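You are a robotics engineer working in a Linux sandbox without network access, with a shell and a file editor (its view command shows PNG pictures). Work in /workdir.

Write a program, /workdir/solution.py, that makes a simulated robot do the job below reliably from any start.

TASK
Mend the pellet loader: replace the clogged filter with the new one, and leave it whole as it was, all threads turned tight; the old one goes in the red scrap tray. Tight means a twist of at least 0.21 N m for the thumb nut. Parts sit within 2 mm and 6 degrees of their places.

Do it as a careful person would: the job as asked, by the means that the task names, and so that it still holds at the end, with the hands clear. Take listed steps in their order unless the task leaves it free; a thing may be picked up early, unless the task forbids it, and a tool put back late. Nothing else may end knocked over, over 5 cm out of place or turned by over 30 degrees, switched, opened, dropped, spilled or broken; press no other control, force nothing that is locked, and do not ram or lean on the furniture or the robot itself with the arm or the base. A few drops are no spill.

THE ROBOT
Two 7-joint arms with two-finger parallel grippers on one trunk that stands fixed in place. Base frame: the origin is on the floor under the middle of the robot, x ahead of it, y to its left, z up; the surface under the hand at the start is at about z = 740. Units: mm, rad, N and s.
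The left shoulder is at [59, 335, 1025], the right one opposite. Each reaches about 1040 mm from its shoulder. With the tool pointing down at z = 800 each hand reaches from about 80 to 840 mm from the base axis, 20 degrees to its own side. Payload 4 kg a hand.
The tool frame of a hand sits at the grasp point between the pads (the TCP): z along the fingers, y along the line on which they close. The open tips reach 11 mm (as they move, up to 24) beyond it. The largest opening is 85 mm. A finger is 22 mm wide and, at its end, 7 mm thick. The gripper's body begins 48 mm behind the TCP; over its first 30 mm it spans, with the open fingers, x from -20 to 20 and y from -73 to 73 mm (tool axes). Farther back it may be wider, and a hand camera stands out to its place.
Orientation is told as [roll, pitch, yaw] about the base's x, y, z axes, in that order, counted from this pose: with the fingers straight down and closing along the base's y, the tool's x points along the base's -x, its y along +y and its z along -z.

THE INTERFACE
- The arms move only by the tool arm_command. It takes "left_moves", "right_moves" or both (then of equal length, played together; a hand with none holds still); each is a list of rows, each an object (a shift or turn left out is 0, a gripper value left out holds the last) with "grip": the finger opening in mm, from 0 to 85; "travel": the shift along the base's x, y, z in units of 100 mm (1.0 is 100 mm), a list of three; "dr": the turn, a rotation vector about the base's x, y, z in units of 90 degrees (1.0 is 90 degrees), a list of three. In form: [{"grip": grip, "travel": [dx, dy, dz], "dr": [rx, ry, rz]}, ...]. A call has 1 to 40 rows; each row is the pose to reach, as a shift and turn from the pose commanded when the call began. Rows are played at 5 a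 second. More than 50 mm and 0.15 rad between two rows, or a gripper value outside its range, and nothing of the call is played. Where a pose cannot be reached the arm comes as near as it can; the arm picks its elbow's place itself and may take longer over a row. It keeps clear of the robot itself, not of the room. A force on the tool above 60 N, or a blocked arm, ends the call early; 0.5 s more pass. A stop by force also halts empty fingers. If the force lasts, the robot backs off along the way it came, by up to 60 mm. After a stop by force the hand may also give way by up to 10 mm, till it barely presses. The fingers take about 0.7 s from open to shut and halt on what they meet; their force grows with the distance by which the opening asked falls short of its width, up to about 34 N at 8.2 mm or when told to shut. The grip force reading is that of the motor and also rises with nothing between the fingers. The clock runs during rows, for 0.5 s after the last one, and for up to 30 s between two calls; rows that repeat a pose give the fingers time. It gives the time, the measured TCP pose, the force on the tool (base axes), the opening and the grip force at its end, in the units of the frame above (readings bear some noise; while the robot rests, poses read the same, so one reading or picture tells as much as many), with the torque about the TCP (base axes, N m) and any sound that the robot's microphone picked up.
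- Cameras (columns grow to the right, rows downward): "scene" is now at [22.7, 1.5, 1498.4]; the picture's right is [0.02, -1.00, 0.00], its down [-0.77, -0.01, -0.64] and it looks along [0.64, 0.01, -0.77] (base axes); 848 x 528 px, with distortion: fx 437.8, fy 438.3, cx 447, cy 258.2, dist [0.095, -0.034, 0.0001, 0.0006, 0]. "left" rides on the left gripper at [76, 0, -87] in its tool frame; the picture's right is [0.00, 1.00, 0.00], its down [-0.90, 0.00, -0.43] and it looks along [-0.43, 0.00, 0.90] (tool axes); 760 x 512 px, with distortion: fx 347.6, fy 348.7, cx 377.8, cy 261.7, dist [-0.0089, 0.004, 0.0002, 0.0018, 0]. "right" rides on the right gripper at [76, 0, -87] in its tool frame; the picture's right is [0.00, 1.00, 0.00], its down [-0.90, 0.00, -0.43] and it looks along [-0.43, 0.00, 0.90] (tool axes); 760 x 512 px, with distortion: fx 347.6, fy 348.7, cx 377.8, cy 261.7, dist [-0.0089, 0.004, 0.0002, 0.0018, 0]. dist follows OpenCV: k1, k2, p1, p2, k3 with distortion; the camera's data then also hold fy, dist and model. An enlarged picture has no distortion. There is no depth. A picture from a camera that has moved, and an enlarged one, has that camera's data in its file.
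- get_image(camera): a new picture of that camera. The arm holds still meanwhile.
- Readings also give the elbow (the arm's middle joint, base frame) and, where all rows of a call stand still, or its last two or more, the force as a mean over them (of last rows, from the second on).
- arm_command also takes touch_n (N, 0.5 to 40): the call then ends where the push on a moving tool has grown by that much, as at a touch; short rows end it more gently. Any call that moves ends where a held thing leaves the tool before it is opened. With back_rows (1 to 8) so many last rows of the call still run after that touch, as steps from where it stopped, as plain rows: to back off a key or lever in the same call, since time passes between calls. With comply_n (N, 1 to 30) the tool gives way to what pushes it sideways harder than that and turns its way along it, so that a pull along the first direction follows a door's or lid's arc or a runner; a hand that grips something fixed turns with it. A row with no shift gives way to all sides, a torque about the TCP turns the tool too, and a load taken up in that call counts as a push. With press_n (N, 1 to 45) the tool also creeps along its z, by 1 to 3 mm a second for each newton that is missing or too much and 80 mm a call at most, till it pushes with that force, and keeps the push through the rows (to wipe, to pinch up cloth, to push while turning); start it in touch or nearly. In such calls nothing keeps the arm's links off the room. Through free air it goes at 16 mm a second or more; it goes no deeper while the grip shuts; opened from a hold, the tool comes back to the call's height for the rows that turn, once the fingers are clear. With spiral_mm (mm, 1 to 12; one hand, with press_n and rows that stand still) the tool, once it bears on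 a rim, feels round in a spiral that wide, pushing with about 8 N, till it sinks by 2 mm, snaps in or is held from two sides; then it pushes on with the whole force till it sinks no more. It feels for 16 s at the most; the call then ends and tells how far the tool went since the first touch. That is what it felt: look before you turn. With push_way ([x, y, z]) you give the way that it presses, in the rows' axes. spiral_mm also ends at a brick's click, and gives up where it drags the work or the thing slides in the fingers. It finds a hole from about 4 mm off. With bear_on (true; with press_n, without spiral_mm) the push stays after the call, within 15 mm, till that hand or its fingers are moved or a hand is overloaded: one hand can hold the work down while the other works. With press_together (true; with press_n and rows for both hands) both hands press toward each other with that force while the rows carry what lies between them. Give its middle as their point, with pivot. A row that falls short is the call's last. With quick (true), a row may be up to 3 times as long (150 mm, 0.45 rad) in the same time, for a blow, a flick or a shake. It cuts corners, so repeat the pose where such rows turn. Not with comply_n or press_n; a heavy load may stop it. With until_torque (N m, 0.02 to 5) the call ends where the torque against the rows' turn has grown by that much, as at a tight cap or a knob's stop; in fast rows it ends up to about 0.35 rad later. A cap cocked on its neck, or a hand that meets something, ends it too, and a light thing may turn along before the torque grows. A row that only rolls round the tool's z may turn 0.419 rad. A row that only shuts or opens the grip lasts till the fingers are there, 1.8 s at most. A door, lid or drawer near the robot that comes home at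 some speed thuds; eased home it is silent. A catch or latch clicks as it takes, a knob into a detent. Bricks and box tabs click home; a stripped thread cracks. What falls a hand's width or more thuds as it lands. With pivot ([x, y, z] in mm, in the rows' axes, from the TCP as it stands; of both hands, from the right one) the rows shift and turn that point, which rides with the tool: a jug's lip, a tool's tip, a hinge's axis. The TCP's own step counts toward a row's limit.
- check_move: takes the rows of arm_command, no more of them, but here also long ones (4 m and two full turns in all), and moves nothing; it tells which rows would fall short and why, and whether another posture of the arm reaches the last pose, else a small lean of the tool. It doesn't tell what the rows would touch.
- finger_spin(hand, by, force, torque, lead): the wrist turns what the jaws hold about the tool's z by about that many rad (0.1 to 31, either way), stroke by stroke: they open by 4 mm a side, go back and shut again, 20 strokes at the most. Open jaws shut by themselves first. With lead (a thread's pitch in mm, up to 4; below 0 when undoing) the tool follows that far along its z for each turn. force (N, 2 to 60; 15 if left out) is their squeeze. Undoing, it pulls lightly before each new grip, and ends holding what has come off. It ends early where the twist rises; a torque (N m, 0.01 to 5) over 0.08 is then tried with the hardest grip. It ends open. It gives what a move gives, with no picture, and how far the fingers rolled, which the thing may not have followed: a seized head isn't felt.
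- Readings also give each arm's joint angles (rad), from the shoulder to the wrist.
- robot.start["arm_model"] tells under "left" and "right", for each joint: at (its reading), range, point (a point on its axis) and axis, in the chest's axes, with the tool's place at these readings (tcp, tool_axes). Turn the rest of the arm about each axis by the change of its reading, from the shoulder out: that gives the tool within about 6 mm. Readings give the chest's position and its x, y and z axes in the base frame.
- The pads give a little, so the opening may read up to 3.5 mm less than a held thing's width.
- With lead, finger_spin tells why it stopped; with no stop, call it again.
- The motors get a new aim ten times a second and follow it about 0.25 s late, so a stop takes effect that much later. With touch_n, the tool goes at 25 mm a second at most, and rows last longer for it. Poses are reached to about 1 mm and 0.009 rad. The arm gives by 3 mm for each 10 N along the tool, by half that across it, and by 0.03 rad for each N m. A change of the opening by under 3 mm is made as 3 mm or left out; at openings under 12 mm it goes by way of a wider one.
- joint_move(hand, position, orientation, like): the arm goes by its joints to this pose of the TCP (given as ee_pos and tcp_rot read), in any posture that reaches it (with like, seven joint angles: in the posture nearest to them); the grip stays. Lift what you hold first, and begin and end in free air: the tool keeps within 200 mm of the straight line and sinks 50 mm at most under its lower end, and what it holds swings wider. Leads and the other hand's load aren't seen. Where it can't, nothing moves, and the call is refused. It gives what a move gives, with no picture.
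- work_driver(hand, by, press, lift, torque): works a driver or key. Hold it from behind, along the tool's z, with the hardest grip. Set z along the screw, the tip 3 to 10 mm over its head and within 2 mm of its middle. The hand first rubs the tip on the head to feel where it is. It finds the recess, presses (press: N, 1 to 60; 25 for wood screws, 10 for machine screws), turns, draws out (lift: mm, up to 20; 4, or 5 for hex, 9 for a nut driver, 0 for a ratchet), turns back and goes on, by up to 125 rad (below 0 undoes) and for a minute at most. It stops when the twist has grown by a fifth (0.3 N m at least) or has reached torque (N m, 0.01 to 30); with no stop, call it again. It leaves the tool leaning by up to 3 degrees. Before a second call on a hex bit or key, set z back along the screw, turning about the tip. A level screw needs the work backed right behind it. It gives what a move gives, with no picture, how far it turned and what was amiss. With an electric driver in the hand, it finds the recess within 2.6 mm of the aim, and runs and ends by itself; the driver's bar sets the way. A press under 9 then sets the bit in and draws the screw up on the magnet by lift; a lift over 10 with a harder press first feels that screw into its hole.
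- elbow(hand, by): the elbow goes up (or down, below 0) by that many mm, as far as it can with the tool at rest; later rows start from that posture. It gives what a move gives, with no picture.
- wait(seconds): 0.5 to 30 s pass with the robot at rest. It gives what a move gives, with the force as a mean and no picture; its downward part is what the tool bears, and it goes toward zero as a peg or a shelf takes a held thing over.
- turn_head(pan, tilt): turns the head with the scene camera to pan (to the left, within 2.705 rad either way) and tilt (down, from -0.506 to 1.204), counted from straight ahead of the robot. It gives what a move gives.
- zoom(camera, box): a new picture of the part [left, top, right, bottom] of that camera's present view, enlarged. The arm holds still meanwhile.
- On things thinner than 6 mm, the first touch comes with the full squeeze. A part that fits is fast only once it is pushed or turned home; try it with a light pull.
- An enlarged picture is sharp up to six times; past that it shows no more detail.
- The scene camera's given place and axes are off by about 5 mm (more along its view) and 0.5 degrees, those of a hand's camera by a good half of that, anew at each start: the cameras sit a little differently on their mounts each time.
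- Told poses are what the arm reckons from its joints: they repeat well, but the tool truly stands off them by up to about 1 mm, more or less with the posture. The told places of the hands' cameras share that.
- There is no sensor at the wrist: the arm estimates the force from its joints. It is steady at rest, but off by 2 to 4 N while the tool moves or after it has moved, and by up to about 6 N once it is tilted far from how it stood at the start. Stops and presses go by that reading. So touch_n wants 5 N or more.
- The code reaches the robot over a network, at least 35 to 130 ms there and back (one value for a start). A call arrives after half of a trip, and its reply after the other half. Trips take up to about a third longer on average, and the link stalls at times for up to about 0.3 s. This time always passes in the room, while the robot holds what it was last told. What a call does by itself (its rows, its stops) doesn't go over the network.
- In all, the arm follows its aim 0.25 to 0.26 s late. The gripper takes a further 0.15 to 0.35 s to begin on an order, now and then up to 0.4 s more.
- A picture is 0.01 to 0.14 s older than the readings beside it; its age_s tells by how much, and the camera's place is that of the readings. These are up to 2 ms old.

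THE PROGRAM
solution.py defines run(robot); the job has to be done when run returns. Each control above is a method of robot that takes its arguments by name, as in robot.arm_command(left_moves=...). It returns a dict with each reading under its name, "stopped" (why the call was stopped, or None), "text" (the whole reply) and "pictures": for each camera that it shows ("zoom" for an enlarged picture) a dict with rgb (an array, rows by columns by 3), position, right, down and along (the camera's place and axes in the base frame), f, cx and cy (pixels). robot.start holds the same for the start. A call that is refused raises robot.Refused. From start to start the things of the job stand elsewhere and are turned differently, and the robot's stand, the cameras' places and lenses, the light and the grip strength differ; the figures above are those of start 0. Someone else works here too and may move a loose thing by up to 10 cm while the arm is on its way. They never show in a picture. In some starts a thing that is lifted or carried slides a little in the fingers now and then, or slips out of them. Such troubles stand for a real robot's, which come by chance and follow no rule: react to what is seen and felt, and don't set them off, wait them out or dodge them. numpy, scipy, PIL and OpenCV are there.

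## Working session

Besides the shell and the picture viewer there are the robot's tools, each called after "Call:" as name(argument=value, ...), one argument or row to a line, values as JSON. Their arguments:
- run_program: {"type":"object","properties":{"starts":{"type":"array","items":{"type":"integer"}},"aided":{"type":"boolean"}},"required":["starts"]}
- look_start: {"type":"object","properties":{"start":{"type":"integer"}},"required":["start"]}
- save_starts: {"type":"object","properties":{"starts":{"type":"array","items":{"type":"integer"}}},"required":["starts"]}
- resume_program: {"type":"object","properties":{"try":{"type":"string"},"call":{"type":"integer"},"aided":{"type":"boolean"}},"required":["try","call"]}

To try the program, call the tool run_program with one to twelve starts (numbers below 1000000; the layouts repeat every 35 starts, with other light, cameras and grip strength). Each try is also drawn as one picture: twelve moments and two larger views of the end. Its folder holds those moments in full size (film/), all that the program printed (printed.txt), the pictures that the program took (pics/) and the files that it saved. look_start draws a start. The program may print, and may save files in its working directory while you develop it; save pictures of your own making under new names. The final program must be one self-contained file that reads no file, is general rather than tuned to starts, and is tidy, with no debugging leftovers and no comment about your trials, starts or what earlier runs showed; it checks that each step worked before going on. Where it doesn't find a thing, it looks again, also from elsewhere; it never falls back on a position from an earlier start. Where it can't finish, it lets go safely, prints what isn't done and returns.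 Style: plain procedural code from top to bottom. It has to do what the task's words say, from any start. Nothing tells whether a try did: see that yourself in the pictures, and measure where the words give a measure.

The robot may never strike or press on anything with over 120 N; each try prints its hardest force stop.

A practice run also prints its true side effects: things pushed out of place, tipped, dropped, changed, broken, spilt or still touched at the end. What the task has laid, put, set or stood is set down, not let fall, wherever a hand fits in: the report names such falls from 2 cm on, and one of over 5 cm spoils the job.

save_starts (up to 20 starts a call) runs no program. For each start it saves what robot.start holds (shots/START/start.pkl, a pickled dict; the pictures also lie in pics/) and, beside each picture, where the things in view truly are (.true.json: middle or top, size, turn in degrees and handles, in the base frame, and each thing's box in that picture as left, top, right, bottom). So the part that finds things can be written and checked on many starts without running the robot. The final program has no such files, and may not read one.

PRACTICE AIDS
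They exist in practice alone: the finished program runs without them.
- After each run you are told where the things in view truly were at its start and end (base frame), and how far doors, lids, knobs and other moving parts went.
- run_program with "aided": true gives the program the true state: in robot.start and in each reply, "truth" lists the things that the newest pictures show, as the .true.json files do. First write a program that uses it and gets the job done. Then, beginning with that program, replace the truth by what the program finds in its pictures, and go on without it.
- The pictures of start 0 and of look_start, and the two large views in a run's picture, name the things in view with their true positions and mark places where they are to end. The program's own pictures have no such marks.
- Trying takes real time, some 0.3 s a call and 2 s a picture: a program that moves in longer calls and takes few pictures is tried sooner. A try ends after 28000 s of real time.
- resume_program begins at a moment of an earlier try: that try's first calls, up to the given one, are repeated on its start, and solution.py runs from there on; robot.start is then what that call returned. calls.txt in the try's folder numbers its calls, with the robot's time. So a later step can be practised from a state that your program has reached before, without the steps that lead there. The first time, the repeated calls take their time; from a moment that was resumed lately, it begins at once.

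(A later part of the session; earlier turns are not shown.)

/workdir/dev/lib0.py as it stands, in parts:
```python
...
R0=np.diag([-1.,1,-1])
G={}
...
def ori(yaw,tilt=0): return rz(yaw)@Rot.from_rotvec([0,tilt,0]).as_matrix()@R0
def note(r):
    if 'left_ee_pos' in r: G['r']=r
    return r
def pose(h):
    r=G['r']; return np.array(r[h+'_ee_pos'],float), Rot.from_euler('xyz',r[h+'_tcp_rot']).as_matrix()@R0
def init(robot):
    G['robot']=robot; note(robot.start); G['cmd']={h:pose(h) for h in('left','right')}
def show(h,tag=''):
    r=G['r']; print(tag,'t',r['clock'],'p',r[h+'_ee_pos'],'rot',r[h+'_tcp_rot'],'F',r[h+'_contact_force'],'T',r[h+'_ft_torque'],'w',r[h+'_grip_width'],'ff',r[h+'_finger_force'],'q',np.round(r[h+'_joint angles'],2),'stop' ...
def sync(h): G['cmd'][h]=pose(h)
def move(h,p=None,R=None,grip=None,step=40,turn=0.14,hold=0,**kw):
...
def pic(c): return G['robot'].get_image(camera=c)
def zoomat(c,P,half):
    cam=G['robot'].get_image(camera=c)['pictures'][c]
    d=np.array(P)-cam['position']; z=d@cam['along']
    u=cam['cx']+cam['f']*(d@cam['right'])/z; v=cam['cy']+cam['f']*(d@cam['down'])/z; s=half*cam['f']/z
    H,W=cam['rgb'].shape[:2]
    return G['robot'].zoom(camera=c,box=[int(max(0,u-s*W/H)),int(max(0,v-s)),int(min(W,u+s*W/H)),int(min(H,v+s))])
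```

```bash
cd /workdir; cat >> dev/lib0.py <<'E'
def aim(hd,tilt=0): return ori(hd+np.pi,tilt)
def extra(r): return [l for l in r['text'].split('\n') if not l.startswith(('left','right','chest','head','clock'))]
def rpy(R): return list(Rot.from_matrix(R@R0.T).as_euler('xyz'))
def play(h,way,**kw):
    p0,Rc=G['cmd'][h]; rows=[]
    for p,R,g in way:
        x={'travel':list((np.array(p)-p0)/100),'dr':list(Rot.from_matrix(R@Rc.T).as_rotvec()/(np.pi/2))}
        if g is not None: x['grip']=g
        rows.append(x)
    prev=np.zeros(3)
    for x in rows:
        w=np.array(x['dr'])*np.pi/2; n=np.linalg.norm(w)
        if n>1e-6:
            c=[w+k*2*np.pi*w/n for k in(-1,0,1)]; w=min(c,key=lambda v:np.linalg.norm(v-prev))
        elif np.linalg.norm(prev)>4: w=prev/np.linalg.norm(prev)*2*np.pi
        prev=w; x['dr']=list(w/(np.pi/2))
    r=note(G['robot'].arm_command(**{h+'_moves':rows},**kw))
    if r['stopped'] or 'press_n' in kw or 'comply_n' in kw: sync(h)
    else: G['cmd'][h]=(np.array(way[-1][0],float),way[-1][1])
    return r
def tipp(tip,hd,tilt,L=23.7):
    R=aim(hd,tilt); return np.array(tip,float)-L*R[:,2],R
def truth(name=None):
    T=pic('scene')['truth']; return [t for t in T if name is None or name in t['name']]
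def jmove(h,p,R,like):
    r=note(G['robot'].joint_move(hand=h,position=list(map(float,p)),orientation=rpy(R),like=like)); G['cmd'][h]=(np.array(p,float),R); return r
E
cat > dev/e1.py <<'E'
def undo(h,xy,tilt,mid,half,rate,quick,maxturn=7.2):
    z0=827+11*np.sin(tilt); done=0
    def P(a,d,dz=0): return tipp([xy[0],xy[1],z0+min(d,38)/2/np.pi*1.25+dz],a,tilt)
    p,R=P(mid,0,45); move(h,p,R,grip=40)
    p,R=P(mid,0); move(h,p,R,step=20); show(h,'down')
    a=mid; kw={'quick':True} if quick else {}
    while done<maxturn*2*np.pi:
        n=int(np.ceil((a-(mid-half))/rate))
        way=[(*G['cmd'][h],40)]+[(*P(a+(mid-half-a)*k/n,done),40) for k in range(1,n+1)]
        way+=[way[-1],(*way[-1][:2],0)]
        play(h,way,**kw); a=mid-half; show(h,'grip')
        n=int(np.ceil(2*half/rate))
        play(h,[(*P(a+2*half*k/n,done+2*half*k/n),0) for k in range(1,n+1)],**kw); a=mid+half; done+=2*half; show(h,'turn %.2f'%(done/2/np.pi))
        if G['r']['stopped']: print(extra(G['r'])); return False
        if done>5*2*np.pi:
            p,R=G['cmd'][h]
            r=move(h,p+[0,0,5],step=2,touch_n=6); show(h,'pull')
            if not r['stopped']:
                move(h,p+[0,0,40],step=15); return True
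            move(h,p,R)
def park(h,xy,hd,tilt,ztip):
    p,R=tipp([xy[0],xy[1],900],hd,tilt); p[2]=max(p[2],G['cmd'][h][0][2])
    move(h,[*G['cmd'][h][0][:2],p[2]])
    move(h,p,R)
    p,R=tipp([xy[0],xy[1],ztip+8],hd,tilt); move(h,p,R)
    move(h,p-[0,0,14],step=2,touch_n=5); show(h,'set')
    move(h,grip=min(85,G['r'][h+'_grip_width']+14)); move(h,[*p[:2],930])
def run(robot):
    init(robot); h='left'
    nuts=sorted([t['centre'] for t in robot.start['truth'] if 'nut' in t['name']]); c=np.mean(nuts,0)[:2]; print(c)
    jmove('right',[400,-400,1000],aim(0),[0,.3,0,1.5,0,1.3,0]); show('right')
    jmove(h,[c[0]-60,c[1]+60,1000],aim(-0.3),[0,.5,0,1.3,0,1.3,0]); show(h)
    if c[0]>700:
        mid=np.arctan2(c[1]-330,c[0]+80-60)
        print(undo(h,c+[80,0],0.35,mid,0.85,0.25,True)); print(truth('nut'))
        park(h,c+[-100,200],mid,0.35,742+11*np.sin(.35)); print(truth('nut'))
    else:
        for k,ang in enumerate((2.094,-2.094)):
            xy=c+80*np.array([np.cos(ang),np.sin(ang)]); mid=np.arctan2(xy[1]-330,xy[0]-60)
            print(undo(h,xy,0,mid,2.7,0.41,False)); print(truth('nut'))
            move(h,R=aim(mid+1.3));move(h,R=aim(mid))
            park(h,c+[-100-60*k,200],mid,0,742)
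E
cat dev/lib0.py dev/e1.py > solution.py
```

```text
(no output)
```

Call:
run_program(
  starts=[0,28],
  aided=true,
)

```text
start 0: the program ran to its end; ended at 227 s after 60 calls; force stops 0; side effects: none; picture: runs/007_start0/film.png
truly, at the start (base frame, mm): new filter middle [484.0, 52.0, 776.0], turned 12.0 degrees; housing lid middle [673.0, 150.0, 851.0], turned -90.0 degrees; thumb nut middle [740.0, 150.0, 834.0], turned -90.0 degrees; thumb nut middle [620.0, 219.0, 834.0], turned -90.0 degrees; thumb nut middle [620.0, 81.0, 834.0], turned -90.0 degrees; red scrap tray top [700.0, -180.0, 744.0], turned -90.0 degrees
truly, at the end (base frame, mm): new filter middle [484.0, 52.0, 776.0], turned 12.0 degrees; housing lid middle [673.0, 150.0, 851.0], turned -90.0 degrees; thumb nut middle [740.0, 150.0, 834.0], turned -90.0 degrees; thumb nut middle [559.0, 352.0, 749.0], turned 123.0 degrees; thumb nut middle [500.0, 353.0, 749.0], turned 122.0 degrees; red scrap tray top [700.0, -180.0, 744.0], turned -90.0 degrees; scrap tray middle [700.0, -180.0, 757.0], turned -90.0 degrees
[620.1, 79.3, 855.5] rot [0.0, -0.005, -0.862] F [-3.2, -3.0, -1.2] T [-0.15, -0.33, -0.01] w 30.1 ff 34.3 q [ 0.82  1.03  0.98  1.13 -0.82  1.35 -2.23] stop None
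grip t 175.9 p [620.5, 79.8, 855.2] rot [-0.003, -0.003, 0.019] F [-0.9, -3.0, -0.5] T [0.03, -0.25, 0.05] w 29.4 ff 33.8 q [ 0.05  1.07 -0.94  1.08  0.81  1.33  2.25] stop None
turn 4.30 t 181.2 p [620.0, 79.0, 856.3] rot [0.0, -0.005, -0.859] F [-2.4, -1.5, -4.2] T [-0.34, -0.4, 0.02] w 29.4 ff 34.1 q [ 0.82  1.03  0.98  1.13 -0.82  1.35 -2.23] stop None
grip t 188.2 p [620.7, 79.8, 856.0] rot [-0.004, 0.0, 0.019] F [-1.2, -2.5, 0.0] T [-0.03, -0.35, 0.07] w 29.1 ff 33.6 q [ 0.05  1.07 -0.94  1.08  0.81  1.34  2.26] stop None
turn 5.16 t 193.5 p [620.4, 78.7, 857.2] rot [0.0, -0.005, -0.857] F [-2.1, -4.5, -3.7] T [0.0, -0.33, -0.03] w 29.1 ff 33.3 q [ 0.82  1.03  0.97  1.13 -0.81  1.35 -2.23] stop None
pull t 194.9 p [620.4, 78.7, 857.2] rot [0.005, -0.005, -0.852] F [-2.5, -2.6, -2.9] T [0.07, -0.23, 0.0] w 29.1 ff 34.3 q [ 0.83  1.03  0.97  1.13 -0.81  1.35 -2.24] stop stopped in row 3 (left hand): the force on the tool changed by as much as was asked; the commanded pose now lies on the row's line, as far along as the tool got
grip t 203.0 p [620.1, 79.9, 858.0] rot [-0.011, 0.007, 0.01] F [-2.9, -3.0, 0.5] T [-0.01, -0.63, 0.1] w 30.1 ff 33.1 q [ 0.04  1.08 -0.99  1.07  0.84  1.36  2.25] stop None
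turn 6.02 t 208.2 p [619.8, 79.8, 858.8] rot [-0.006, -0.003, -0.875] F [-0.9, -4.0, -0.4] T [-0.14, -0.47, 0.1] w 30.1 ff 33.8 q [ 0.86  1.08  1.12  1.13 -0.93  1.43 -2.16] stop None
pull t 209.4 p [619.4, 83.6, 862.4] rot [-0.004, 0.003, -0.871] F [-2.1, 0.6, -1.3] T [0.02, -0.25, 0.03] w 30.1 ff 33.2 q [ 0.85  1.07  1.12  1.12 -0.92  1.44 -2.17] stop None
True
[{'name': 'thumb nut', 'centre': [740.0, 150.0, 834.0], 'size': [30.0, 30.0, 18.0], 'yaw': -90.0, 'tilt': 0, 'foot_top_z': [825.0, 843.0]}, {'name': 'thumb nut', 'centre': [559.0, 352.0, 749.0], 'size': [30.0, 30.0, 18.0], 'yaw': 123.0, 'tilt': 0, 'foot_top_z': [740.0, 758.0]}, {'name': 'thumb nut', 'centre': [620.0, 85.0, 881.0], 'size': [30.0, 30.0, 18.0], 'yaw': -83.0, 'tilt': 0, 'foot_top_z': [872.0, 890.0]}]
set t 223.3 p [499.8, 351.7, 766.2] rot [-0.007, 0.005, 2.711] F [-2.0, 1.6, 1.3] T [-0.19, -0.28, 0.1] w 29.4 ff 34.2 q [ 0.3   0.76  0.52  1.9  -0.6   0.64  1.03] stop stopped in row 6 (left hand): the force on the tool changed by as much as was asked; the commanded pose now lies on the row's line, as far along as the tool got

start 28: the program ran to its end; ended at 163 s after 60 calls; force stops 1, the hardest at 60 N; side effects: none; picture: runs/007_start28/film.png
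truly, at the start (base frame, mm): new filter middle [565.0, 51.0, 776.0], turned 130.0 degrees; housing lid middle [723.0, 100.0, 851.0], turned -90.0 degrees; thumb nut middle [790.0, 100.0, 834.0], turned -90.0 degrees; thumb nut middle [670.0, 169.0, 834.0], turned -90.0 degrees; thumb nut middle [670.0, 31.0, 834.0], turned -90.0 degrees; red scrap tray top [750.0, -230.0, 744.0], turned -90.0 degrees
truly, at the end (base frame, mm): new filter middle [565.0, 51.0, 776.0], turned 130.0 degrees; housing lid middle [723.0, 100.0, 851.0], turned -90.0 degrees; thumb nut middle [790.0, 100.0, 840.0], turned -3.0 degrees; thumb nut middle [670.0, 169.0, 834.0], turned -60.0 degrees; thumb nut middle [670.0, 31.0, 834.0], turned -90.0 degrees; red scrap tray top [750.0, -230.0, 744.0], turned -90.0 degrees; loader leaflet middle [999.0, 259.0, 873.0], turned -79.0 degrees
the tool changed by as much as was asked; the commanded pose now lies on the row's line, as far along as the tool got
grip t 139.8 p [787.0, 107.2, 859.5] rot [-0.01, 0.349, 1.979] F [3.0, -1.7, -2.5] T [0.16, -0.29, 0.16] w 29.9 ff 35.1 q [ 0.05  1.2  -0.57  0.57  0.27  1.22  0.87] stop None
turn 5.41 t 142.1 p [783.4, 96.2, 860.0] rot [-0.003, 0.351, -2.604] F [5.4, 1.5, 0.3] T [-0.15, -0.03, 0.02] w 29.9 ff 35.3 q [ 0.65  1.23  0.98  0.59 -0.66  1.3  -0.74] stop None
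pull t 143.6 p [783.4, 96.2, 860.0] rot [-0.005, 0.351, -2.604] F [2.6, 1.4, 0.4] T [-0.1, -0.1, 0.04] w 29.9 ff 34.8 q [ 0.64  1.23  0.98  0.58 -0.66  1.3  -0.74] stop stopped in row 3 (left hand): the force on the tool changed by as much as was asked; the commanded pose now lies on the row's line, as far along as the tool got
grip t 148.5 p [787.0, 107.1, 861.2] rot [0.0, 0.349, 1.986] F [1.9, 0.6, 0.8] T [-0.03, -0.43, 0.24] w 29.9 ff 34.6 q [ 0.05  1.2  -0.59  0.55  0.28  1.24  0.87] stop None
turn 5.68 t 150.9 p [783.4, 96.4, 861.1] rot [0.0, 0.356, -2.601] F [4.5, 1.4, 2.1] T [-0.1, -0.17, 0.09] w 29.9 ff 34.7 q [ 0.65  1.23  0.97  0.6  -0.65  1.28 -0.74] stop None
pull t 152.1 p [783.5, 96.3, 861.2] rot [-0.002, 0.354, -2.601] F [3.9, 1.0, -3.3] T [-0.11, -0.32, 0.09] w 29.9 ff 34.9 q [ 0.65  1.23  0.97  0.6  -0.65  1.29 -0.74] stop None
True
[{'name': 'thumb nut', 'centre': [790.0, 100.0, 841.0], 'size': [30.0, 30.0, 18.0], 'yaw': 155.0, 'tilt': 0, 'foot_top_z': [832.0, 850.0]}, {'name': 'thumb nut', 'centre': [670.0, 169.0, 834.0], 'size': [30.0, 30.0, 18.0], 'yaw': -90.0, 'tilt': 0, 'foot_top_z': [825.0, 843.0]}, {'name': 'thumb nut', 'centre': [670.0, 31.0, 834.0], 'size': [30.0, 30.0, 18.0], 'yaw': -90.0, 'tilt': 0, 'foot_top_z': [825.0, 843.0]}]
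set t 160.4 p [601.5, 303.6, 766.5] rot [-0.002, 0.349, 2.844] F [1.3, -0.1, 1.5] T [-0.03, 0.05, 0.12] w 0.0 ff 28.0 q [ 0.04  0.75  0.08  1.88 -0.74  0.23  1.01] stop stopped in row 3 (left hand): the force on the tool changed by as much as was asked; the commanded pose now lies on the row's line, as far along as the tool got
[{'name': 'thumb nut', 'centre': [790.0, 100.0, 840.0], 'size': [30.0, 30.0, 18.0], 'yaw': -3.0, 'tilt': 0, 'foot_top_z': [831.0, 849.0]}, {'name': 'thumb nut', 'centre': [670.0, 169.0, 834.0], 'size': [30.0, 30.0, 18.0], 'yaw': -60.0, 'tilt': 0, 'foot_top_z': [825.0, 843.0]}, {'name': 'thumb nut', 'centre': [670.0, 31.0, 834.0], 'size': [30.0, 30.0, 18.0], 'yaw': -90.0, 'tilt': 0, 'foot_top_z': [825.0, 843.0]}]
```

```bash
cd /workdir; cut -c1-190 runs/007_start0/printed.txt | head -30; echo; cut -c1-190 runs/007_start28/printed.txt | sed -n '1,10p;40,48p'; tail -12 runs/007_start28/calls.txt; ls -l --time-style=full-iso runs/007_start0/calls.txt runs/007_start28/calls.txt
```

```text
[660. 150.]
 t 7.4 p [399.6, -400.5, 1000.4] rot [0.003, -0.002, 3.14] F [1.0, 0.0, 2.2] T [0.08, 0.17, 0.05] w 85.1 ff 0.2 q [-0.22  0.15 -0.02  1.86  0.01  1.14  0.2 ] stop None
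 t 16.3 p [600.0, 209.6, 999.6] rot [0.002, 0.002, 2.84] F [-2.0, 0.8, -1.0] T [-0.16, -0.23, 0.06] w 85.1 ff 0.0 q [ 0.15  0.63 -0.14  1.13  0.08  1.39  0.03] stop None
down t 19.2 p [619.9, 219.3, 850.1] rot [0.002, -0.002, 2.945] F [-0.6, 0.3, -0.4] T [-0.12, -0.08, 0.01] w 40.0 ff 0.1 q [ 0.13  0.8  -0.12  1.3   0.1   1.04 -0.06] stop None
grip t 23.6 p [620.4, 218.5, 850.2] rot [-0.007, 0.0, 0.248] F [-0.8, -2.1, -0.3] T [0.07, -0.36, 0.11] w 28.8 ff 33.6 q [-0.33  1.19 -1.33  1.29  1.13  1.46  2.01] stop None
turn 0.86 t 28.5 p [620.3, 217.9, 851.5] rot [-0.004, -0.007, -0.63] F [-2.8, -3.1, -2.3] T [-0.2, -0.43, 0.04] w 28.8 ff 34.0 q [ 0.73  1.04  1.18  1.34 -0.96  1.36 -2.07] stop None
grip t 35.3 p [620.4, 218.6, 851.8] rot [-0.002, -0.002, 0.246] F [0.8, -2.1, -0.3] T [0.05, -0.22, 0.09] w 29.4 ff 34.0 q [-0.3   1.11 -1.19  1.28  1.01  1.37  2.06] stop None
turn 1.72 t 40.3 p [620.4, 217.9, 852.7] rot [0.0, -0.004, -0.637] F [-1.9, -1.5, -2.7] T [-0.23, -0.33, 0.04] w 29.4 ff 33.7 q [ 0.75  1.08  1.26  1.34 -1.02  1.42 -2.04] stop None
grip t 47.3 p [619.8, 218.4, 853.4] rot [-0.005, -0.001, 0.243] F [0.0, -1.0, -1.8] T [-0.21, -0.18, 0.1] w 29.4 ff 33.8 q [-0.28  1.05 -1.08  1.29  0.92  1.31  2.11] stop None
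turn 2.58 t 52.4 p [619.9, 218.1, 854.3] rot [0.0, -0.007, -0.635] F [-2.0, -2.0, -1.6] T [-0.08, -0.39, 0.09] w 29.4 ff 33.8 q [ 0.74  1.07  1.24  1.34 -1.01  1.4  -2.04] stop None
grip t 59.1 p [620.3, 218.5, 854.3] rot [-0.005, -0.003, 0.242] F [-1.3, -1.6, -1.0] T [-0.11, -0.31, 0.04] w 28.8 ff 33.6 q [-0.31  1.11 -1.2   1.28  1.01  1.38  2.06] stop None
turn 3.44 t 64.1 p [620.1, 217.8, 855.5] rot [0.002, -0.005, -0.633] F [-2.8, -5.2, -1.2] T [0.01, -0.59, 0.04] w 28.8 ff 33.7 q [ 0.75  1.08  1.26  1.34 -1.02  1.41 -2.04] stop None
grip t 72.0 p [620.3, 218.6, 855.0] rot [-0.005, -0.004, 0.249] F [-1.2, -2.3, -0.9] T [-0.01, -0.33, 0.07] w 29.4 ff 34.1 q [-0.29  1.07 -1.12  1.28  0.94  1.33  2.09] stop None
turn 4.30 t 77.1 p [620.2, 218.1, 856.2] rot [0.0, -0.005, -0.635] F [-2.9, -3.9, -1.4] T [0.06, -0.66, -0.03] w 29.4 ff 34.0 q [ 0.69  0.98  1.05  1.33 -0.85  1.3  -2.13] stop None
grip t 84.0 p [620.3, 218.4, 856.6] rot [-0.003, -0.002, 0.246] F [-0.8, -1.8, -1.1] T [0.02, -0.25, 0.04] w 29.4 ff 33.7 q [-0.3   1.09 -1.17  1.28  0.99  1.36  2.07] stop None
turn 5.16 t 89.1 p [620.4, 217.9, 857.5] rot [0.0, -0.005, -0.632] F [-2.1, -2.5, -0.8] T [0.15, -0.08, 0.02] w 29.4 ff 33.5 q [ 0.7   0.99  1.08  1.33 -0.87  1.32 -2.12] stop None
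pull t 90.6 p [620.4, 217.9, 857.5] rot [0.0, -0.004, -0.628] F [-1.8, -2.1, -1.0] T [-0.03, -0.12, 0.05] w 29.4 ff 33.8 q [ 0.7   0.99  1.08  1.33 -0.87  1.31 -2.12] stop stopped in row 3 (
grip t 98.6 p [620.0, 218.4, 857.7] rot [-0.007, 0.002, 0.239] F [0.9, -2.9, -1.9] T [0.0, -0.13, 0.1] w 28.8 ff 34.1 q [-0.28  1.04 -1.07  1.28  0.9   1.31  2.13] stop None
turn 6.02 t 103.6 p [619.9, 218.5, 859.2] rot [-0.002, 0.003, -0.648] F [0.4, -3.4, 0.2] T [0.02, 0.0, -0.06] w 28.8 ff 34.1 q [ 0.75  1.08  1.28  1.32 -1.02  1.44 -2.03] stop None
pull t 104.8 p [619.9, 220.4, 863.2] rot [0.001, 0.007, -0.644] F [-0.4, 0.6, -0.3] T [-0.05, -0.12, 0.01] w 28.8 ff 33.9 q [ 0.74  1.08  1.28  1.32 -1.01  1.45 -2.04] stop None
True
[{'name': 'thumb nut', 'centre': [740.0, 150.0, 834.0], 'size': [30.0, 30.0, 18.0], 'yaw': -90.0, 'tilt': 0, 'foot_top_z': [825.0, 843.0]}, {'name': 'thumb nut', 'centre': [620.0, 222.0, 881
set t 117.0 p [559.3, 350.9, 766.5] rot [0.0, 0.004, 2.939] F [-1.9, 0.9, -0.7] T [-0.11, -0.28, 0.0] w 28.8 ff 34.4 q [ 0.36  0.88  0.67  1.68 -0.7   0.83  0.83] stop stopped in row 7 (left
down t 123.1 p [620.3, 81.8, 850.7] rot [0.004, -0.003, 2.721] F [-2.8, -0.1, -0.5] T [0.05, -0.39, 0.08] w 40.0 ff 0.1 q [ 0.72  0.96  0.69  1.12 -0.58  1.25  0.35] stop None
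grip t 127.2 p [620.4, 80.0, 850.6] rot [-0.001, -0.002, 0.021] F [0.1, -3.3, -1.2] T [0.15, -0.18, 0.06] w 30.1 ff 33.8 q [-0.01  1.21 -1.26  1.08  1.1   1.48  2.13] stop None
turn 0.86 t 132.4 p [620.2, 79.1, 851.8] rot [-0.002, -0.005, -0.861] F [-2.4, -2.4, -0.2] T [-0.2, -0.57, 0.0] w 30.1 ff 34.2 q [ 0.82  1.04  0.98  1.13 -0.83  1.35 -2.22] stop None
grip t 139.2 p [620.7, 79.8, 852.1] rot [-0.005, -0.002, 0.017] F [1.3, -3.8, -1.5] T [0.18, 0.0, 0.01] w 29.4 ff 33.5 q [ 0.05  1.07 -0.94  1.08  0.82  1.33  2.25] stop None
turn 1.72 t 144.4 p [620.1, 78.8, 853.2] rot [0.0, -0.004, -0.855] F [-1.6, -3.4, -1.4] T [-0.16, -0.32, -0.02] w 29.4 ff 34.1 q [ 0.82  1.03  0.98  1.13 -0.82  1.35 -2.23] stop None
grip t 151.3 p [620.5, 80.1, 852.6] rot [-0.002, 0.0, 0.017] F [-1.0, -1.8, -0.6] T [-0.06, -0.24, 0.01] w 29.1 ff 33.8 q [ 0.05  1.07 -0.94  1.08  0.81  1.33  2.25] stop None
turn 2.58 t 156.6 p [620.1, 79.0, 853.5] rot [0.002, -0.007, -0.857] F [-2.8, -3.4, -2.5] T [-0.04, -0.26, 0.07] w 29.1 ff 34.3 q [ 0.82  1.03  0.98  1.13 -0.82  1.35 -2.23] stop None

[710. 100.]
 t 7.5 p [399.5, -400.3, 999.9] rot [-0.004, 0.002, -3.142] F [-0.1, 0.2, -0.8] T [0.11, 0.05, -0.04] w 85.3 ff 0.0 q [-0.21  0.14  0.    1.86 -0.    1.14  0.22] stop None
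 t 15.7 p [650.0, 160.2, 999.4] rot [0.002, -0.002, 2.842] F [-0.4, 0.3, -0.4] T [0.09, -0.25, 0.2] w 85.3 ff 0.1 q [ 0.43  0.8   0.4   0.82 -0.29  1.56  0.17] stop None
down t 18.7 p [782.4, 102.1, 853.5] rot [0.0, 0.349, 2.836] F [0.1, -1.3, 0.6] T [0.03, -0.12, 0.05] w 40.3 ff 0.1 q [ 0.43  1.01  0.34  0.92 -0.37  0.91  0.19] stop None
grip t 21.1 p [787.1, 107.6, 853.1] rot [0.0, 0.349, 1.988] F [-1.2, 1.0, 0.7] T [-0.06, -0.31, 0.11] w 29.5 ff 34.9 q [ 0.07  1.2  -0.48  0.56  0.18  1.21  0.9 ] stop None
turn 0.27 t 23.5 p [783.3, 95.9, 853.3] rot [0.002, 0.351, -2.597] F [2.5, 0.9, 0.0] T [0.03, -0.16, -0.04] w 29.5 ff 34.8 q [ 0.67  1.25  1.08  0.61 -0.77  1.3  -0.71] stop None
grip t 27.2 p [786.6, 107.9, 854.0] rot [0.002, 0.349, 1.988] F [0.9, 0.0, 1.3] T [0.13, -0.01, 0.18] w 29.2 ff 34.8 q [ 0.07  1.2  -0.48  0.56  0.17  1.22  0.9 ] stop None
turn 0.54 t 29.7 p [782.8, 95.9, 854.4] rot [0.005, 0.351, -2.59] F [-1.3, -1.1, 4.2] T [-0.29, -0.03, 0.19] w 29.2 ff 34.9 q [ 0.67  1.25  1.07  0.61 -0.76  1.29 -0.72] stop None
grip t 33.4 p [787.1, 107.5, 853.8] rot [0.001, 0.349, 1.989] F [3.1, -0.1, 0.8] T [-0.24, -0.19, 0.0] w 29.5 ff 35.3 q [ 0.07  1.2  -0.48  0.56  0.18  1.22  0.9 ] stop None
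turn 0.81 t 35.7 p [783.4, 96.4, 854.1] rot [0.003, 0.349, -2.592] F [2.0, -0.8, 1.2] T [0.11, -0.18, 0.08] w 29.5 ff 34.6 q [ 0.66  1.25  1.07  0.6  -0.76  1.3  -0.72] stop None
turn 4.87 t 127.4 p [783.3, 96.2, 858.6] rot [0.005, 0.353, -2.595] F [1.6, 0.9, 1.4] T [0.2, -0.2, 0.02] w 29.2 ff 34.5 q [ 0.65  1.23  0.99  0.61 -0.68  1.28 -0.74] stop None
grip t 131.1 p [787.1, 107.1, 857.7] rot [-0.002, 0.354, 1.984] F [4.6, -2.2, 0.1] T [0.24, 0.12, 0.1] w 29.5 ff 34.6 q [ 0.05  1.2  -0.57  0.56  0.26  1.22  0.88] stop None
turn 5.14 t 133.4 p [783.9, 96.4, 858.2] rot [0.002, 0.351, -2.592] F [2.5, 2.1, 2.4] T [-0.21, -0.07, -0.04] w 29.5 ff 34.6 q [ 0.65  1.23  0.99  0.59 -0.68  1.29 -0.74] stop None
pull t 134.8 p [783.9, 96.4, 858.1] rot [0.003, 0.351, -2.588] F [1.3, 2.2, 1.8] T [-0.28, -0.14, -0.03] w 29.5 ff 34.4 q [ 0.65  1.23  0.99  0.59 -0.68  1.29 -0.75] stop stopped in row 3 (l
grip t 139.8 p [787.0, 107.2, 859.5] rot [-0.01, 0.349, 1.979] F [3.0, -1.7, -2.5] T [0.16, -0.29, 0.16] w 29.9 ff 35.1 q [ 0.05  1.2  -0.57  0.57  0.27  1.22  0.87] stop None
turn 5.41 t 142.1 p [783.4, 96.2, 860.0] rot [-0.003, 0.351, -2.604] F [5.4, 1.5, 0.3] T [-0.15, -0.03, 0.02] w 29.9 ff 35.3 q [ 0.65  1.23  0.98  0.59 -0.66  1.3  -0.74] stop None
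pull t 143.6 p [783.4, 96.2, 860.0] rot [-0.005, 0.351, -2.604] F [2.6, 1.4, 0.4] T [-0.1, -0.1, 0.04] w 29.9 ff 34.8 q [ 0.64  1.23  0.98  0.58 -0.66  1.3  -0.74] stop stopped in row 3 (lef
grip t 148.5 p [787.0, 107.1, 861.2] rot [0.0, 0.349, 1.986] F [1.9, 0.6, 0.8] T [-0.03, -0.43, 0.24] w 29.9 ff 34.6 q [ 0.05  1.2  -0.59  0.55  0.28  1.24  0.87] stop None
turn 5.68 t 150.9 p [783.4, 96.4, 861.1] rot [0.0, 0.356, -2.601] F [4.5, 1.4, 2.1] T [-0.1, -0.17, 0.09] w 29.9 ff 34.7 q [ 0.65  1.23  0.97  0.6  -0.65  1.28 -0.74] stop None
49 148.5 s arm_command
50 150.9 s arm_command
51 152.1 s arm_command
52 153.7 s arm_command
53 153.8 s get_image
54 155.3 s arm_command
55 156.8 s arm_command
56 159.2 s arm_command
57 160.4 s arm_command
58 161.6 s arm_command
59 163.3 s arm_command
60 163.4 s get_image
-rw-r--r-- 1 agent agent 1345 1970-01-01 00:00:00.000000000 +0000 runs/007_start0/calls.txt
-rw-r--r-- 1 agent agent 1334 1970-01-01 00:00:00.000000000 +0000 runs/007_start28/calls.txt
```

View /workdir/runs/007_start28/film.png

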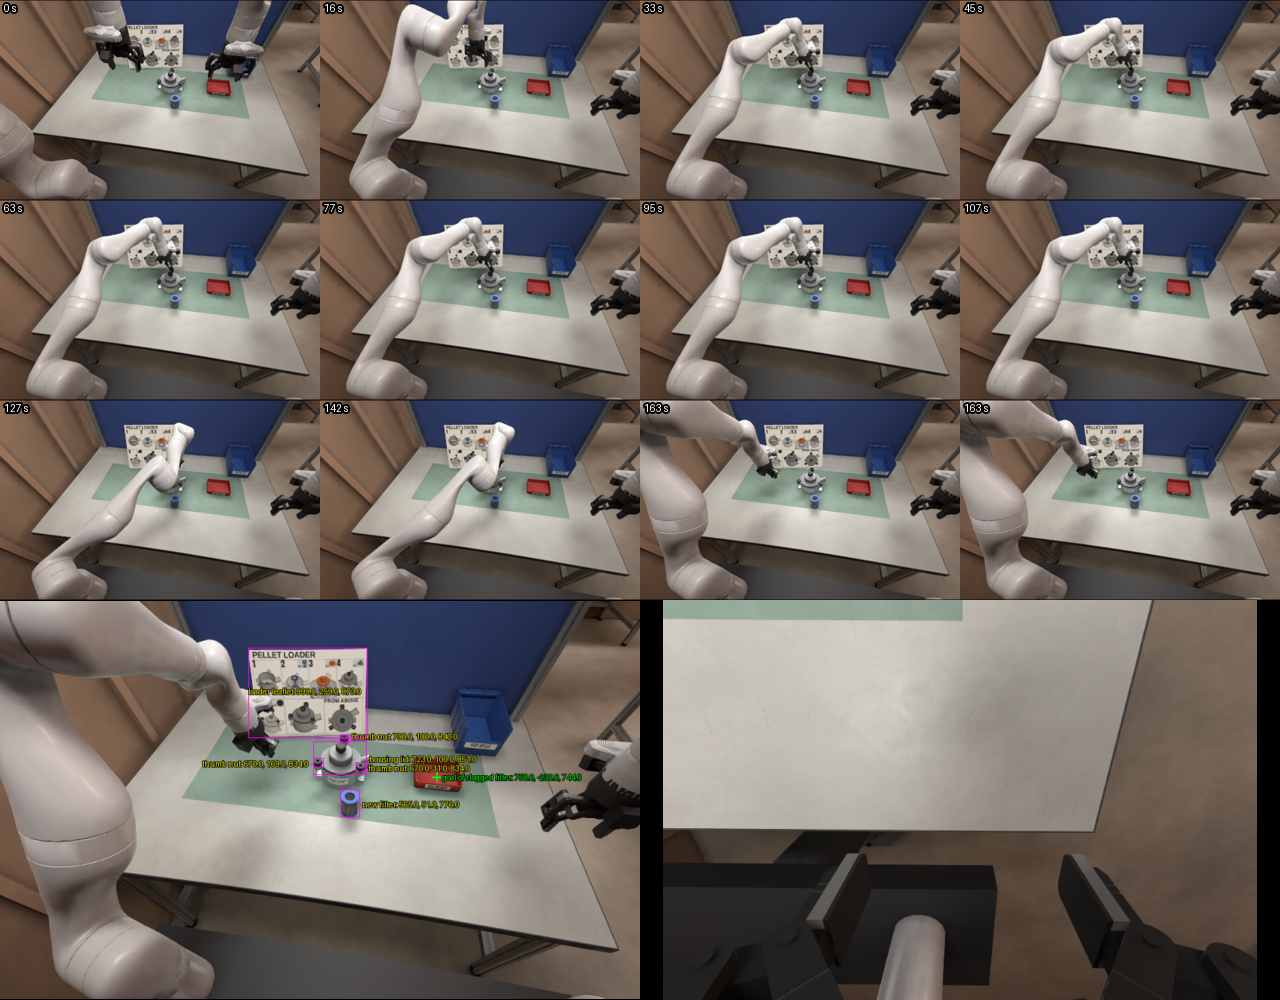

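```bash
cd /workdir; cat > dev/e2.py <<'E'
def run(robot):
    init(robot); h='left'; t=time.time()
    print(time.strftime('%X'))
    p,R=G['cmd'][h]
    for i in range(4):
        move(h,p+[0,0,-60],step=4); move(h,p,step=4)
    print(time.strftime('%X'),time.time()-t)
E
cat dev/lib0.py dev/e2.py > solution.py
```

```text
(no output)
```

Call:
run_program(
  starts=[0,1,2,3,4,5],
  aided=true,
)

```text
start 0: the program ran to its end; ended at 29 s after 8 calls; force stops 0; side effects: none; picture: runs/008_start0/film.png
truly, at the start (base frame, mm): new filter middle [484.0, 52.0, 776.0], turned 12.0 degrees; housing lid middle [673.0, 150.0, 851.0], turned -90.0 degrees; thumb nut middle [740.0, 150.0, 834.0], turned -90.0 degrees; thumb nut middle [620.0, 219.0, 834.0], turned -90.0 degrees; thumb nut middle [620.0, 81.0, 834.0], turned -90.0 degrees; red scrap tray top [700.0, -180.0, 744.0], turned -90.0 degrees
truly, at the end (base frame, mm): new filter middle [484.0, 52.0, 776.0], turned 12.0 degrees; housing lid middle [673.0, 150.0, 851.0], turned -90.0 degrees; thumb nut middle [740.0, 150.0, 834.0], turned -90.0 degrees; thumb nut middle [620.0, 219.0, 834.0], turned -90.0 degrees; thumb nut middle [620.0, 81.0, 834.0], turned -90.0 degrees; red scrap tray top [700.0, -180.0, 744.0], turned -90.0 degrees
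07:36:54
07:37:26 31.715564966201782

start 1: the program ran to its end; ended at 29 s after 8 calls; force stops 0; side effects: none; picture: runs/008_start1/film.png
truly, at the start (base frame, mm): new filter middle [510.0, 71.0, 776.0], turned -97.0 degrees; housing lid middle [723.0, 150.0, 851.0], turned -90.0 degrees; thumb nut middle [790.0, 150.0, 834.0], turned -90.0 degrees; thumb nut middle [670.0, 219.0, 834.0], turned -90.0 degrees; thumb nut middle [670.0, 81.0, 834.0], turned -90.0 degrees; red scrap tray top [750.0, -180.0, 744.0], turned -90.0 degrees; scrap tray middle [750.0, -180.0, 757.0], turned -90.0 degrees
truly, at the end (base frame, mm): new filter middle [510.0, 71.0, 776.0], turned -97.0 degrees; housing lid middle [723.0, 150.0, 851.0], turned -90.0 degrees; thumb nut middle [790.0, 150.0, 834.0], turned -90.0 degrees; thumb nut middle [670.0, 219.0, 834.0], turned -90.0 degrees; thumb nut middle [670.0, 81.0, 834.0], turned -90.0 degrees; red scrap tray top [750.0, -180.0, 744.0], turned -90.0 degrees; scrap tray middle [750.0, -180.0, 757.0], turned -90.0 degrees
07:37:27
07:37:57 29.96052050590515

start 2: the program ran to its end; ended at 29 s after 8 calls; force stops 0; side effects: none; picture: runs/008_start2/film.png
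truly, at the start (base frame, mm): new filter middle [543.0, -178.0, 776.0], turned 30.0 degrees; housing lid middle [673.0, 0.0, 851.0], turned -90.0 degrees; thumb nut middle [740.0, 0.0, 834.0], turned -90.0 degrees; thumb nut middle [620.0, 70.0, 834.0], turned -90.0 degrees; thumb nut middle [620.0, -69.0, 834.0], turned -90.0 degrees; red scrap tray top [668.0, -236.0, 744.0], turned -88.0 degrees; scrap tray middle [668.0, -236.0, 757.0], turned -88.0 degrees
truly, at the end (base frame, mm): new filter middle [543.0, -178.0, 776.0], turned 30.0 degrees; housing lid middle [673.0, 0.0, 851.0], turned -90.0 degrees; thumb nut middle [740.0, 0.0, 834.0], turned -90.0 degrees; thumb nut middle [620.0, 70.0, 834.0], turned -90.0 degrees; thumb nut middle [620.0, -69.0, 834.0], turned -90.0 degrees; red scrap tray top [668.0, -236.0, 744.0], turned -88.0 degrees; scrap tray middle [668.0, -236.0, 757.0], turned -88.0 degrees
07:37:25
07:37:56 30.67871117591858

start 3: the program ran to its end; ended at 28 s after 8 calls; force stops 0; side effects: none; picture: runs/008_start3/film.png
truly, at the start (base frame, mm): new filter middle [599.0, -100.0, 776.0], turned -6.0 degrees; housing lid middle [673.0, 100.0, 851.0], turned -90.0 degrees; thumb nut middle [740.0, 100.0, 834.0], turned -90.0 degrees; thumb nut middle [620.0, 169.0, 834.0], turned -90.0 degrees; thumb nut middle [620.0, 31.0, 834.0], turned -90.0 degrees; red scrap tray top [700.0, -230.0, 744.0], turned -90.0 degrees
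truly, at the end (base frame, mm): new filter middle [599.0, -100.0, 776.0], turned -6.0 degrees; housing lid middle [673.0, 100.0, 851.0], turned -90.0 degrees; thumb nut middle [740.0, 100.0, 834.0], turned -90.0 degrees; thumb nut middle [620.0, 169.0, 834.0], turned -90.0 degrees; thumb nut middle [620.0, 31.0, 834.0], turned -90.0 degrees; red scrap tray top [700.0, -230.0, 744.0], turned -90.0 degrees
07:36:56
07:37:26 30.687273263931274

start 4: the program ran to its end; ended at 29 s after 8 calls; force stops 0; side effects: none; picture: runs/008_start4/film.png
truly, at the start (base frame, mm): new filter middle [506.0, 96.0, 776.0], turned -25.0 degrees; housing lid middle [673.0, 0.0, 851.0], turned -90.0 degrees; thumb nut middle [740.0, 0.0, 834.0], turned -90.0 degrees; thumb nut middle [620.0, 70.0, 834.0], turned -90.0 degrees; thumb nut middle [620.0, -69.0, 834.0], turned -90.0 degrees; red scrap tray top [728.0, -163.0, 744.0], turned -166.0 degrees
truly, at the end (base frame, mm): new filter middle [506.0, 96.0, 776.0], turned -25.0 degrees; housing lid middle [673.0, 0.0, 851.0], turned -90.0 degrees; thumb nut middle [740.0, 0.0, 834.0], turned -90.0 degrees; thumb nut middle [620.0, 70.0, 834.0], turned -90.0 degrees; thumb nut middle [620.0, -69.0, 834.0], turned -90.0 degrees; red scrap tray top [728.0, -163.0, 744.0], turned -166.0 degrees
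07:36:54
07:37:26 31.656987190246582

start 5: the program ran to its end; ended at 29 s after 8 calls; force stops 0; side effects: none; picture: runs/008_start5/film.png
truly, at the start (base frame, mm): new filter middle [681.0, 316.0, 776.0], turned -44.0 degrees; housing lid middle [723.0, 150.0, 851.0], turned -90.0 degrees; thumb nut middle [790.0, 150.0, 834.0], turned -90.0 degrees; thumb nut middle [670.0, 220.0, 834.0], turned -90.0 degrees; thumb nut middle [670.0, 81.0, 834.0], turned -90.0 degrees; red scrap tray top [638.0, -54.0, 744.0], turned -10.0 degrees; scrap tray middle [638.0, -54.0, 757.0], turned -10.0 degrees
truly, at the end (base frame, mm): new filter middle [681.0, 316.0, 776.0], turned -44.0 degrees; housing lid middle [723.0, 150.0, 851.0], turned -90.0 degrees; thumb nut middle [790.0, 150.0, 834.0], turned -90.0 degrees; thumb nut middle [670.0, 220.0, 834.0], turned -90.0 degrees; thumb nut middle [670.0, 81.0, 834.0], turned -90.0 degrees; red scrap tray top [638.0, -54.0, 744.0], turned -10.0 degrees; scrap tray middle [638.0, -54.0, 757.0], turned -10.0 degrees
07:36:54
07:37:26 31.441954851150513
```

```bash
cd /workdir; cat runs/008_*/printed.txt
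```

```text
07:36:54
07:37:26 31.715564966201782
07:37:27
07:37:57 29.96052050590515
07:37:25
07:37:56 30.67871117591858
07:36:56
07:37:26 30.687273263931274
07:36:54
07:37:26 31.656987190246582
07:36:54
07:37:26 31.441954851150513
```

```bash
cd /workdir; python3 - <<'E'
s=open('dev/lib0.py').read()
s=s.replace("""    if r['stopped'] or 'press_n' in kw or 'comply_n' in kw: sync(h)
    else: G['cmd'][h]=(p,R)""","""    if 'press_n' in kw or 'comply_n' in kw: sync(h)
    elif r['stopped']:
        pm,Rm=pose(h)
        if np.linalg.norm(d)>1 and np.linalg.norm(w)<1e-3 and 'line' in r['stopped']: G['cmd'][h]=(p0+d*((pm-p0)@d)/(d@d),R)
        else: sync(h)
    else: G['cmd'][h]=(p,R)""")
s=s.replace("def init(robot):\n    G['robot']=robot; note(robot.start);","def init(robot):\n    G['robot']=robot; note(robot.start if 'left_ee_pos' in robot.start else robot.wait(seconds=0.5));")
s=s.replace("'stop',r['stopped'])","'stop',(r['stopped'] or '')[:70])")
open('dev/lib0.py','w').write(s)
E
cat > dev/e3.py <<'E'
def far(): return max(truth('nut'),key=lambda t:t['centre'][0])
def run(robot):
    init(robot); h='left'
    c=np.array([660.,150]); xy=c+[80,0]; mid=-0.25
    move(h,[600,300,960],aim(mid),grip=42)
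    def P(a,z): return tipp([*xy,z],a,0)
    move(h,*P(mid-0.8,900)); move(h,*P(mid-0.8,827),step=20); move(h,grip=0); show(h,'grip')
    for k in range(6):
        move(h,R=aim(mid-0.8+0.04*(k+1))); show(h,'break')
    move(h,R=aim(mid)); move(h,grip=36); show(h,'open'); print(far())
    p,R=G['cmd'][h]
    for dwell,inter,ncyc in ((1,1.0,2),(1,2.0,2),(2,1.5,2),(2,1.5,2)):
        way=[]; s=3+inter; L=8
        for k in range(ncyc):
            for a,b in((L,s),(-L,s),(-L,-s),(L,-s)):
                way+=[(p+R[:,0]*a+R[:,1]*b*SG,R,None)]*dwell
        way+=[(p,R,None)]
        play(h,way); show(h,'roll %s %s'%(dwell,inter)); f=far(); print(f['centre'],f['yaw'])
    done=0
    for k in range(12):
        z=far()['foot_top_z'][0]+2
        move(h,*P(mid-1.6,z),grip=40,turn=.4); move(h,grip=0)
        play(h,[(*P(mid-1.6+.4*k,z+k*.08),0) for k in range(1,9)])
        p,R=G['cmd'][h]; show(h,'turn')
        r=move(h,p+[0,0,5]); show(h,'pull'); f=far(); print(f['centre'],f['yaw'])
        if f['foot_top_z'][0]>834.5: break
        move(h,p); move(h,grip=40)
    move(h,[*xy,930]); move(h,[560,410,930],aim(mid)); move(h,[560,410,772]); move(h,[560,410,760],step=2,touch_n=5); move(h,grip=45); move(h,[560,410,950])
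    move(h,[c[0]-60,c[1],960],aim(0),grip=50); pic(h); zoomat(h,[*c,850],100)
    move(h,[*c,960]);move(h,[*c,891],step=20); move(h,grip=0); show(h,'lid'); pic(h)
    move(h,[*c,910],step=4); show(h,'lid up'); move(h,[*c,970],step=20); show(h,'lid up'); robot.wait(seconds=1); zoomat('scene',[*c,860],130)
    move(h,[700,400,970],aim(0)); move(h,[700,400,840]); move(h,[700,400,800],step=2,touch_n=6); show(h,'lid down'); move(h,grip=50); move(h,[700,400,950])
    move(h,[c[0]-60,c[1],940],aim(0),grip=50); T=pic(h)['truth']; print(T); zoomat(h,[*c,820],100)
    cap=[t for t in T if np.linalg.norm(np.array(t.get('centre',[0,0]))[:2]-c)<5]; cap=max(cap,key=lambda t:t['foot_top_z'][1]); top=cap['foot_top_z'][1]
    move(h,[*c,940],grip=40);move(h,[*c,top-12+24],step=20); move(h,grip=0); show(h,'cap'); pic(h)
    move(h,[*c,top+30],step=4); show(h,'cap up'); move(h,[*c,940],step=20); zoomat('scene',[*c,860],130)
    move(h,[480,260,940],aim(0)); move(h,[480,260,800]); move(h,[480,260,765],step=2,touch_n=5); show(h,'cap down'); move(h,grip=50); move(h,[480,260,950])
    move(h,[c[0]-60,c[1],940],aim(0),grip=70); T=pic(h)['truth']; print(T); zoomat(h,[*c,820],100)
    old=[t for t in T if np.linalg.norm(np.array(t.get('centre',[0,0]))[:2]-c)<5]; old=max(old,key=lambda t:t['foot_top_z'][1]); top=old['foot_top_z'][1]
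    move(h,[*c,940]);move(h,[*c,top-18+20],step=10); move(h,grip=0); show(h,'old'); pic(h)
    for k in range(5): move(h,[*c,top+2+3*(k+1)],step=4); show(h,'old up')
    move(h,[*c,940],step=20); zoomat('scene',[*c,860],130)
    move(h,[480,160,940],aim(0)); move(h,[480,160,830]); move(h,[480,160,800],step=2,touch_n=5); show(h,'old down'); move(h,grip=75); move(h,[480,160,950])
    move(h,[c[0]-70,c[1],900],aim(0),grip=70); T=pic(h)['truth']; print(T); zoomat(h,[*c,780],80)
    move(h,[540,330,1000],aim(-1)); pic(h); pic('scene'); zoomat('scene',[600,280,760],200)
SG=-1
E
python3 - <<'E'
import numpy as np
# sense of the orbit: pad that touches must move counter-clockwise seen from above
exec(open('/workdir/dev/lib0.py').read())
R=aim(0); print(R)
# tool shifted by b along y: touching pad lies at -sign(b)*y ; moves along -x (L -> -L)
for SG in(1,-1):
    r=-SG*R[:,1]; v=-R[:,0]; print(SG,np.cross(r,v)[2])
E
```

```text
[[ 1. -0.  0.]
 [-0. -1.  0.]
 [ 0.  0. -1.]]
1 1.0
-1 -1.0
```

```bash
cd /workdir; sed -i 's/^SG=-1/SG=1/' dev/e3.py; cat dev/lib0.py dev/e3.py > solution.py
```

```text
(no output)
```

Call:
resume_program(
  try="007_start0",
  call=60,
  aided=true,
)

```text
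start 0: the program crashed; ended at 391 s after 162 calls; force stops 2, the hardest at 63 N; side effects: none; picture: runs/009_start0/film.png
truly, at the start (base frame, mm): new filter middle [484.0, 52.0, 776.0], turned 12.0 degrees; housing lid middle [673.0, 150.0, 851.0], turned -90.0 degrees; thumb nut middle [740.0, 150.0, 834.0], turned -90.0 degrees; thumb nut middle [620.0, 219.0, 834.0], turned -90.0 degrees; thumb nut middle [620.0, 81.0, 834.0], turned -90.0 degrees; red scrap tray top [700.0, -180.0, 744.0], turned -90.0 degrees
truly, at the end (base frame, mm): new filter middle [484.0, 52.0, 776.0], turned 12.0 degrees; housing lid middle [673.0, 150.0, 851.0], turned -90.0 degrees; thumb nut middle [740.0, 150.0, 835.0], turned -16.0 degrees; thumb nut middle [559.0, 352.0, 749.0], turned 123.0 degrees; thumb nut middle [500.0, 353.0, 749.0], turned 122.0 degrees; red scrap tray top [700.0, -180.0, 744.0], turned -90.0 degrees; loader leaflet middle [958.0, 273.0, 873.0], turned -93.0 degrees; scrap tray middle [700.0, -180.0, 757.0], turned -90.0 degrees
ay', 'centre': [700.0, -180.0, 757.0], 'size': [150.0, 120.0, 35.0], 'yaw': -90.0, 'tilt': 0, 'foot_top_z': [740.0, 775.0]}, {'name': 'loader leaflet', 'centre': [958.0, 273.0, 873.0], 'size': [420.0, 193.0, 265.0], 'yaw': -93.0, 'tilt': 0, 'foot_top_z': [740.0, 1005.0]}]
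cap t 375.3 p [658.8, 156.0, 876.5] rot [0.018, -0.002, -3.124] F [-6.7, 2.2, 2.5] T [0.06, -0.5, 0.05] w 61.4 ff 20.1 q [ 0.54  0.94  0.64  1.04 -0.54  1.31  0.01] stop 
cap up t 377.2 p [659.0, 155.8, 875.3] rot [0.047, 0.004, -3.124] F [-20.8, 12.3, 30.5] T [-0.9, -0.3, -0.02] w 62.4 ff 19.3 q [ 0.52  0.93  0.62  1.06 -0.56  1.29  0.03] stop 
cap down t 386.1 p [480.1, 259.9, 764.9] rot [0.002, 0.0, -3.142] F [-2.2, -0.1, 0.7] T [0.02, -0.23, 0.03] w 0.0 ff 27.2 q [ 0.51  0.74  0.51  1.94 -0.61  0.61  0.4 ] stop 
[{'name': 'new filter', 'centre': [484.0, 52.0, 776.0], 'size': [56.0, 56.0, 72.0], 'yaw': 12.0, 'tilt': 0, 'foot_top_z': [740.0, 812.0]}, {'name': 'housing lid', 'centre': [673.0, 150.0, 851.0], 'size': [174.0, 162.0, 63.0], 'yaw': -90.0, 'tilt': 0, 'foot_top_z': [820.0, 883.0]}, {'name': 'thumb nut', 'centre': [740.0, 150.0, 835.0], 'size': [30.0, 30.0, 18.0], 'yaw': -16.0, 'tilt': 0, 'foot_top_z': [826.0, 844.0]}, {'name': 'thumb nut', 'centre': [559.0, 352.0, 749.0], 'size': [30.0, 30.0, 18.0], 'yaw': 123.0, 'tilt': 0, 'foot_top_z': [740.0, 758.0]}, {'name': 'thumb nut', 'centre': [500.0, 353.0, 749.0], 'size': [30.0, 30.0, 18.0], 'yaw': 122.0, 'tilt': 0, 'foot_top_z': [740.0, 758.0]}, {'name': 'red scrap tray', 'top': [700.0, -180.0, 744.0], 'size': [144.0, 114.0], 'yaw': -90.0}, {'name': 'loader leaflet', 'centre': [958.0, 273.0, 873.0], 'size': [420.0, 193.0, 265.0], 'yaw': -93.0, 'tilt': 0, 'foot_top_z': [740.0, 1005.0]}, {'name': 'scrap tray', 'centre': [700.0, -180.0, 757.0], 'size': [150.0, 120.0, 35.0], 'yaw': -90.0, 'tilt': 0, 'foot_top_z': [740.0, 775.0]}]
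Traceback (most recent call last):
  File "solution.py", line 105, in run
    old=[t for t in T if np.linalg.norm(np.array(t.get('centre',[0,0]))[:2]-c)<5]; old=max(old,key=lambda t:t['foot_top_z'][1]); top=old['foot_top_z'][1]
                                                                                       ~~~^^^^^^^^^^^^^^^^^^^^^^^^^^^^^^^^^^^^^
ValueError: max() iterable argument is empty
```

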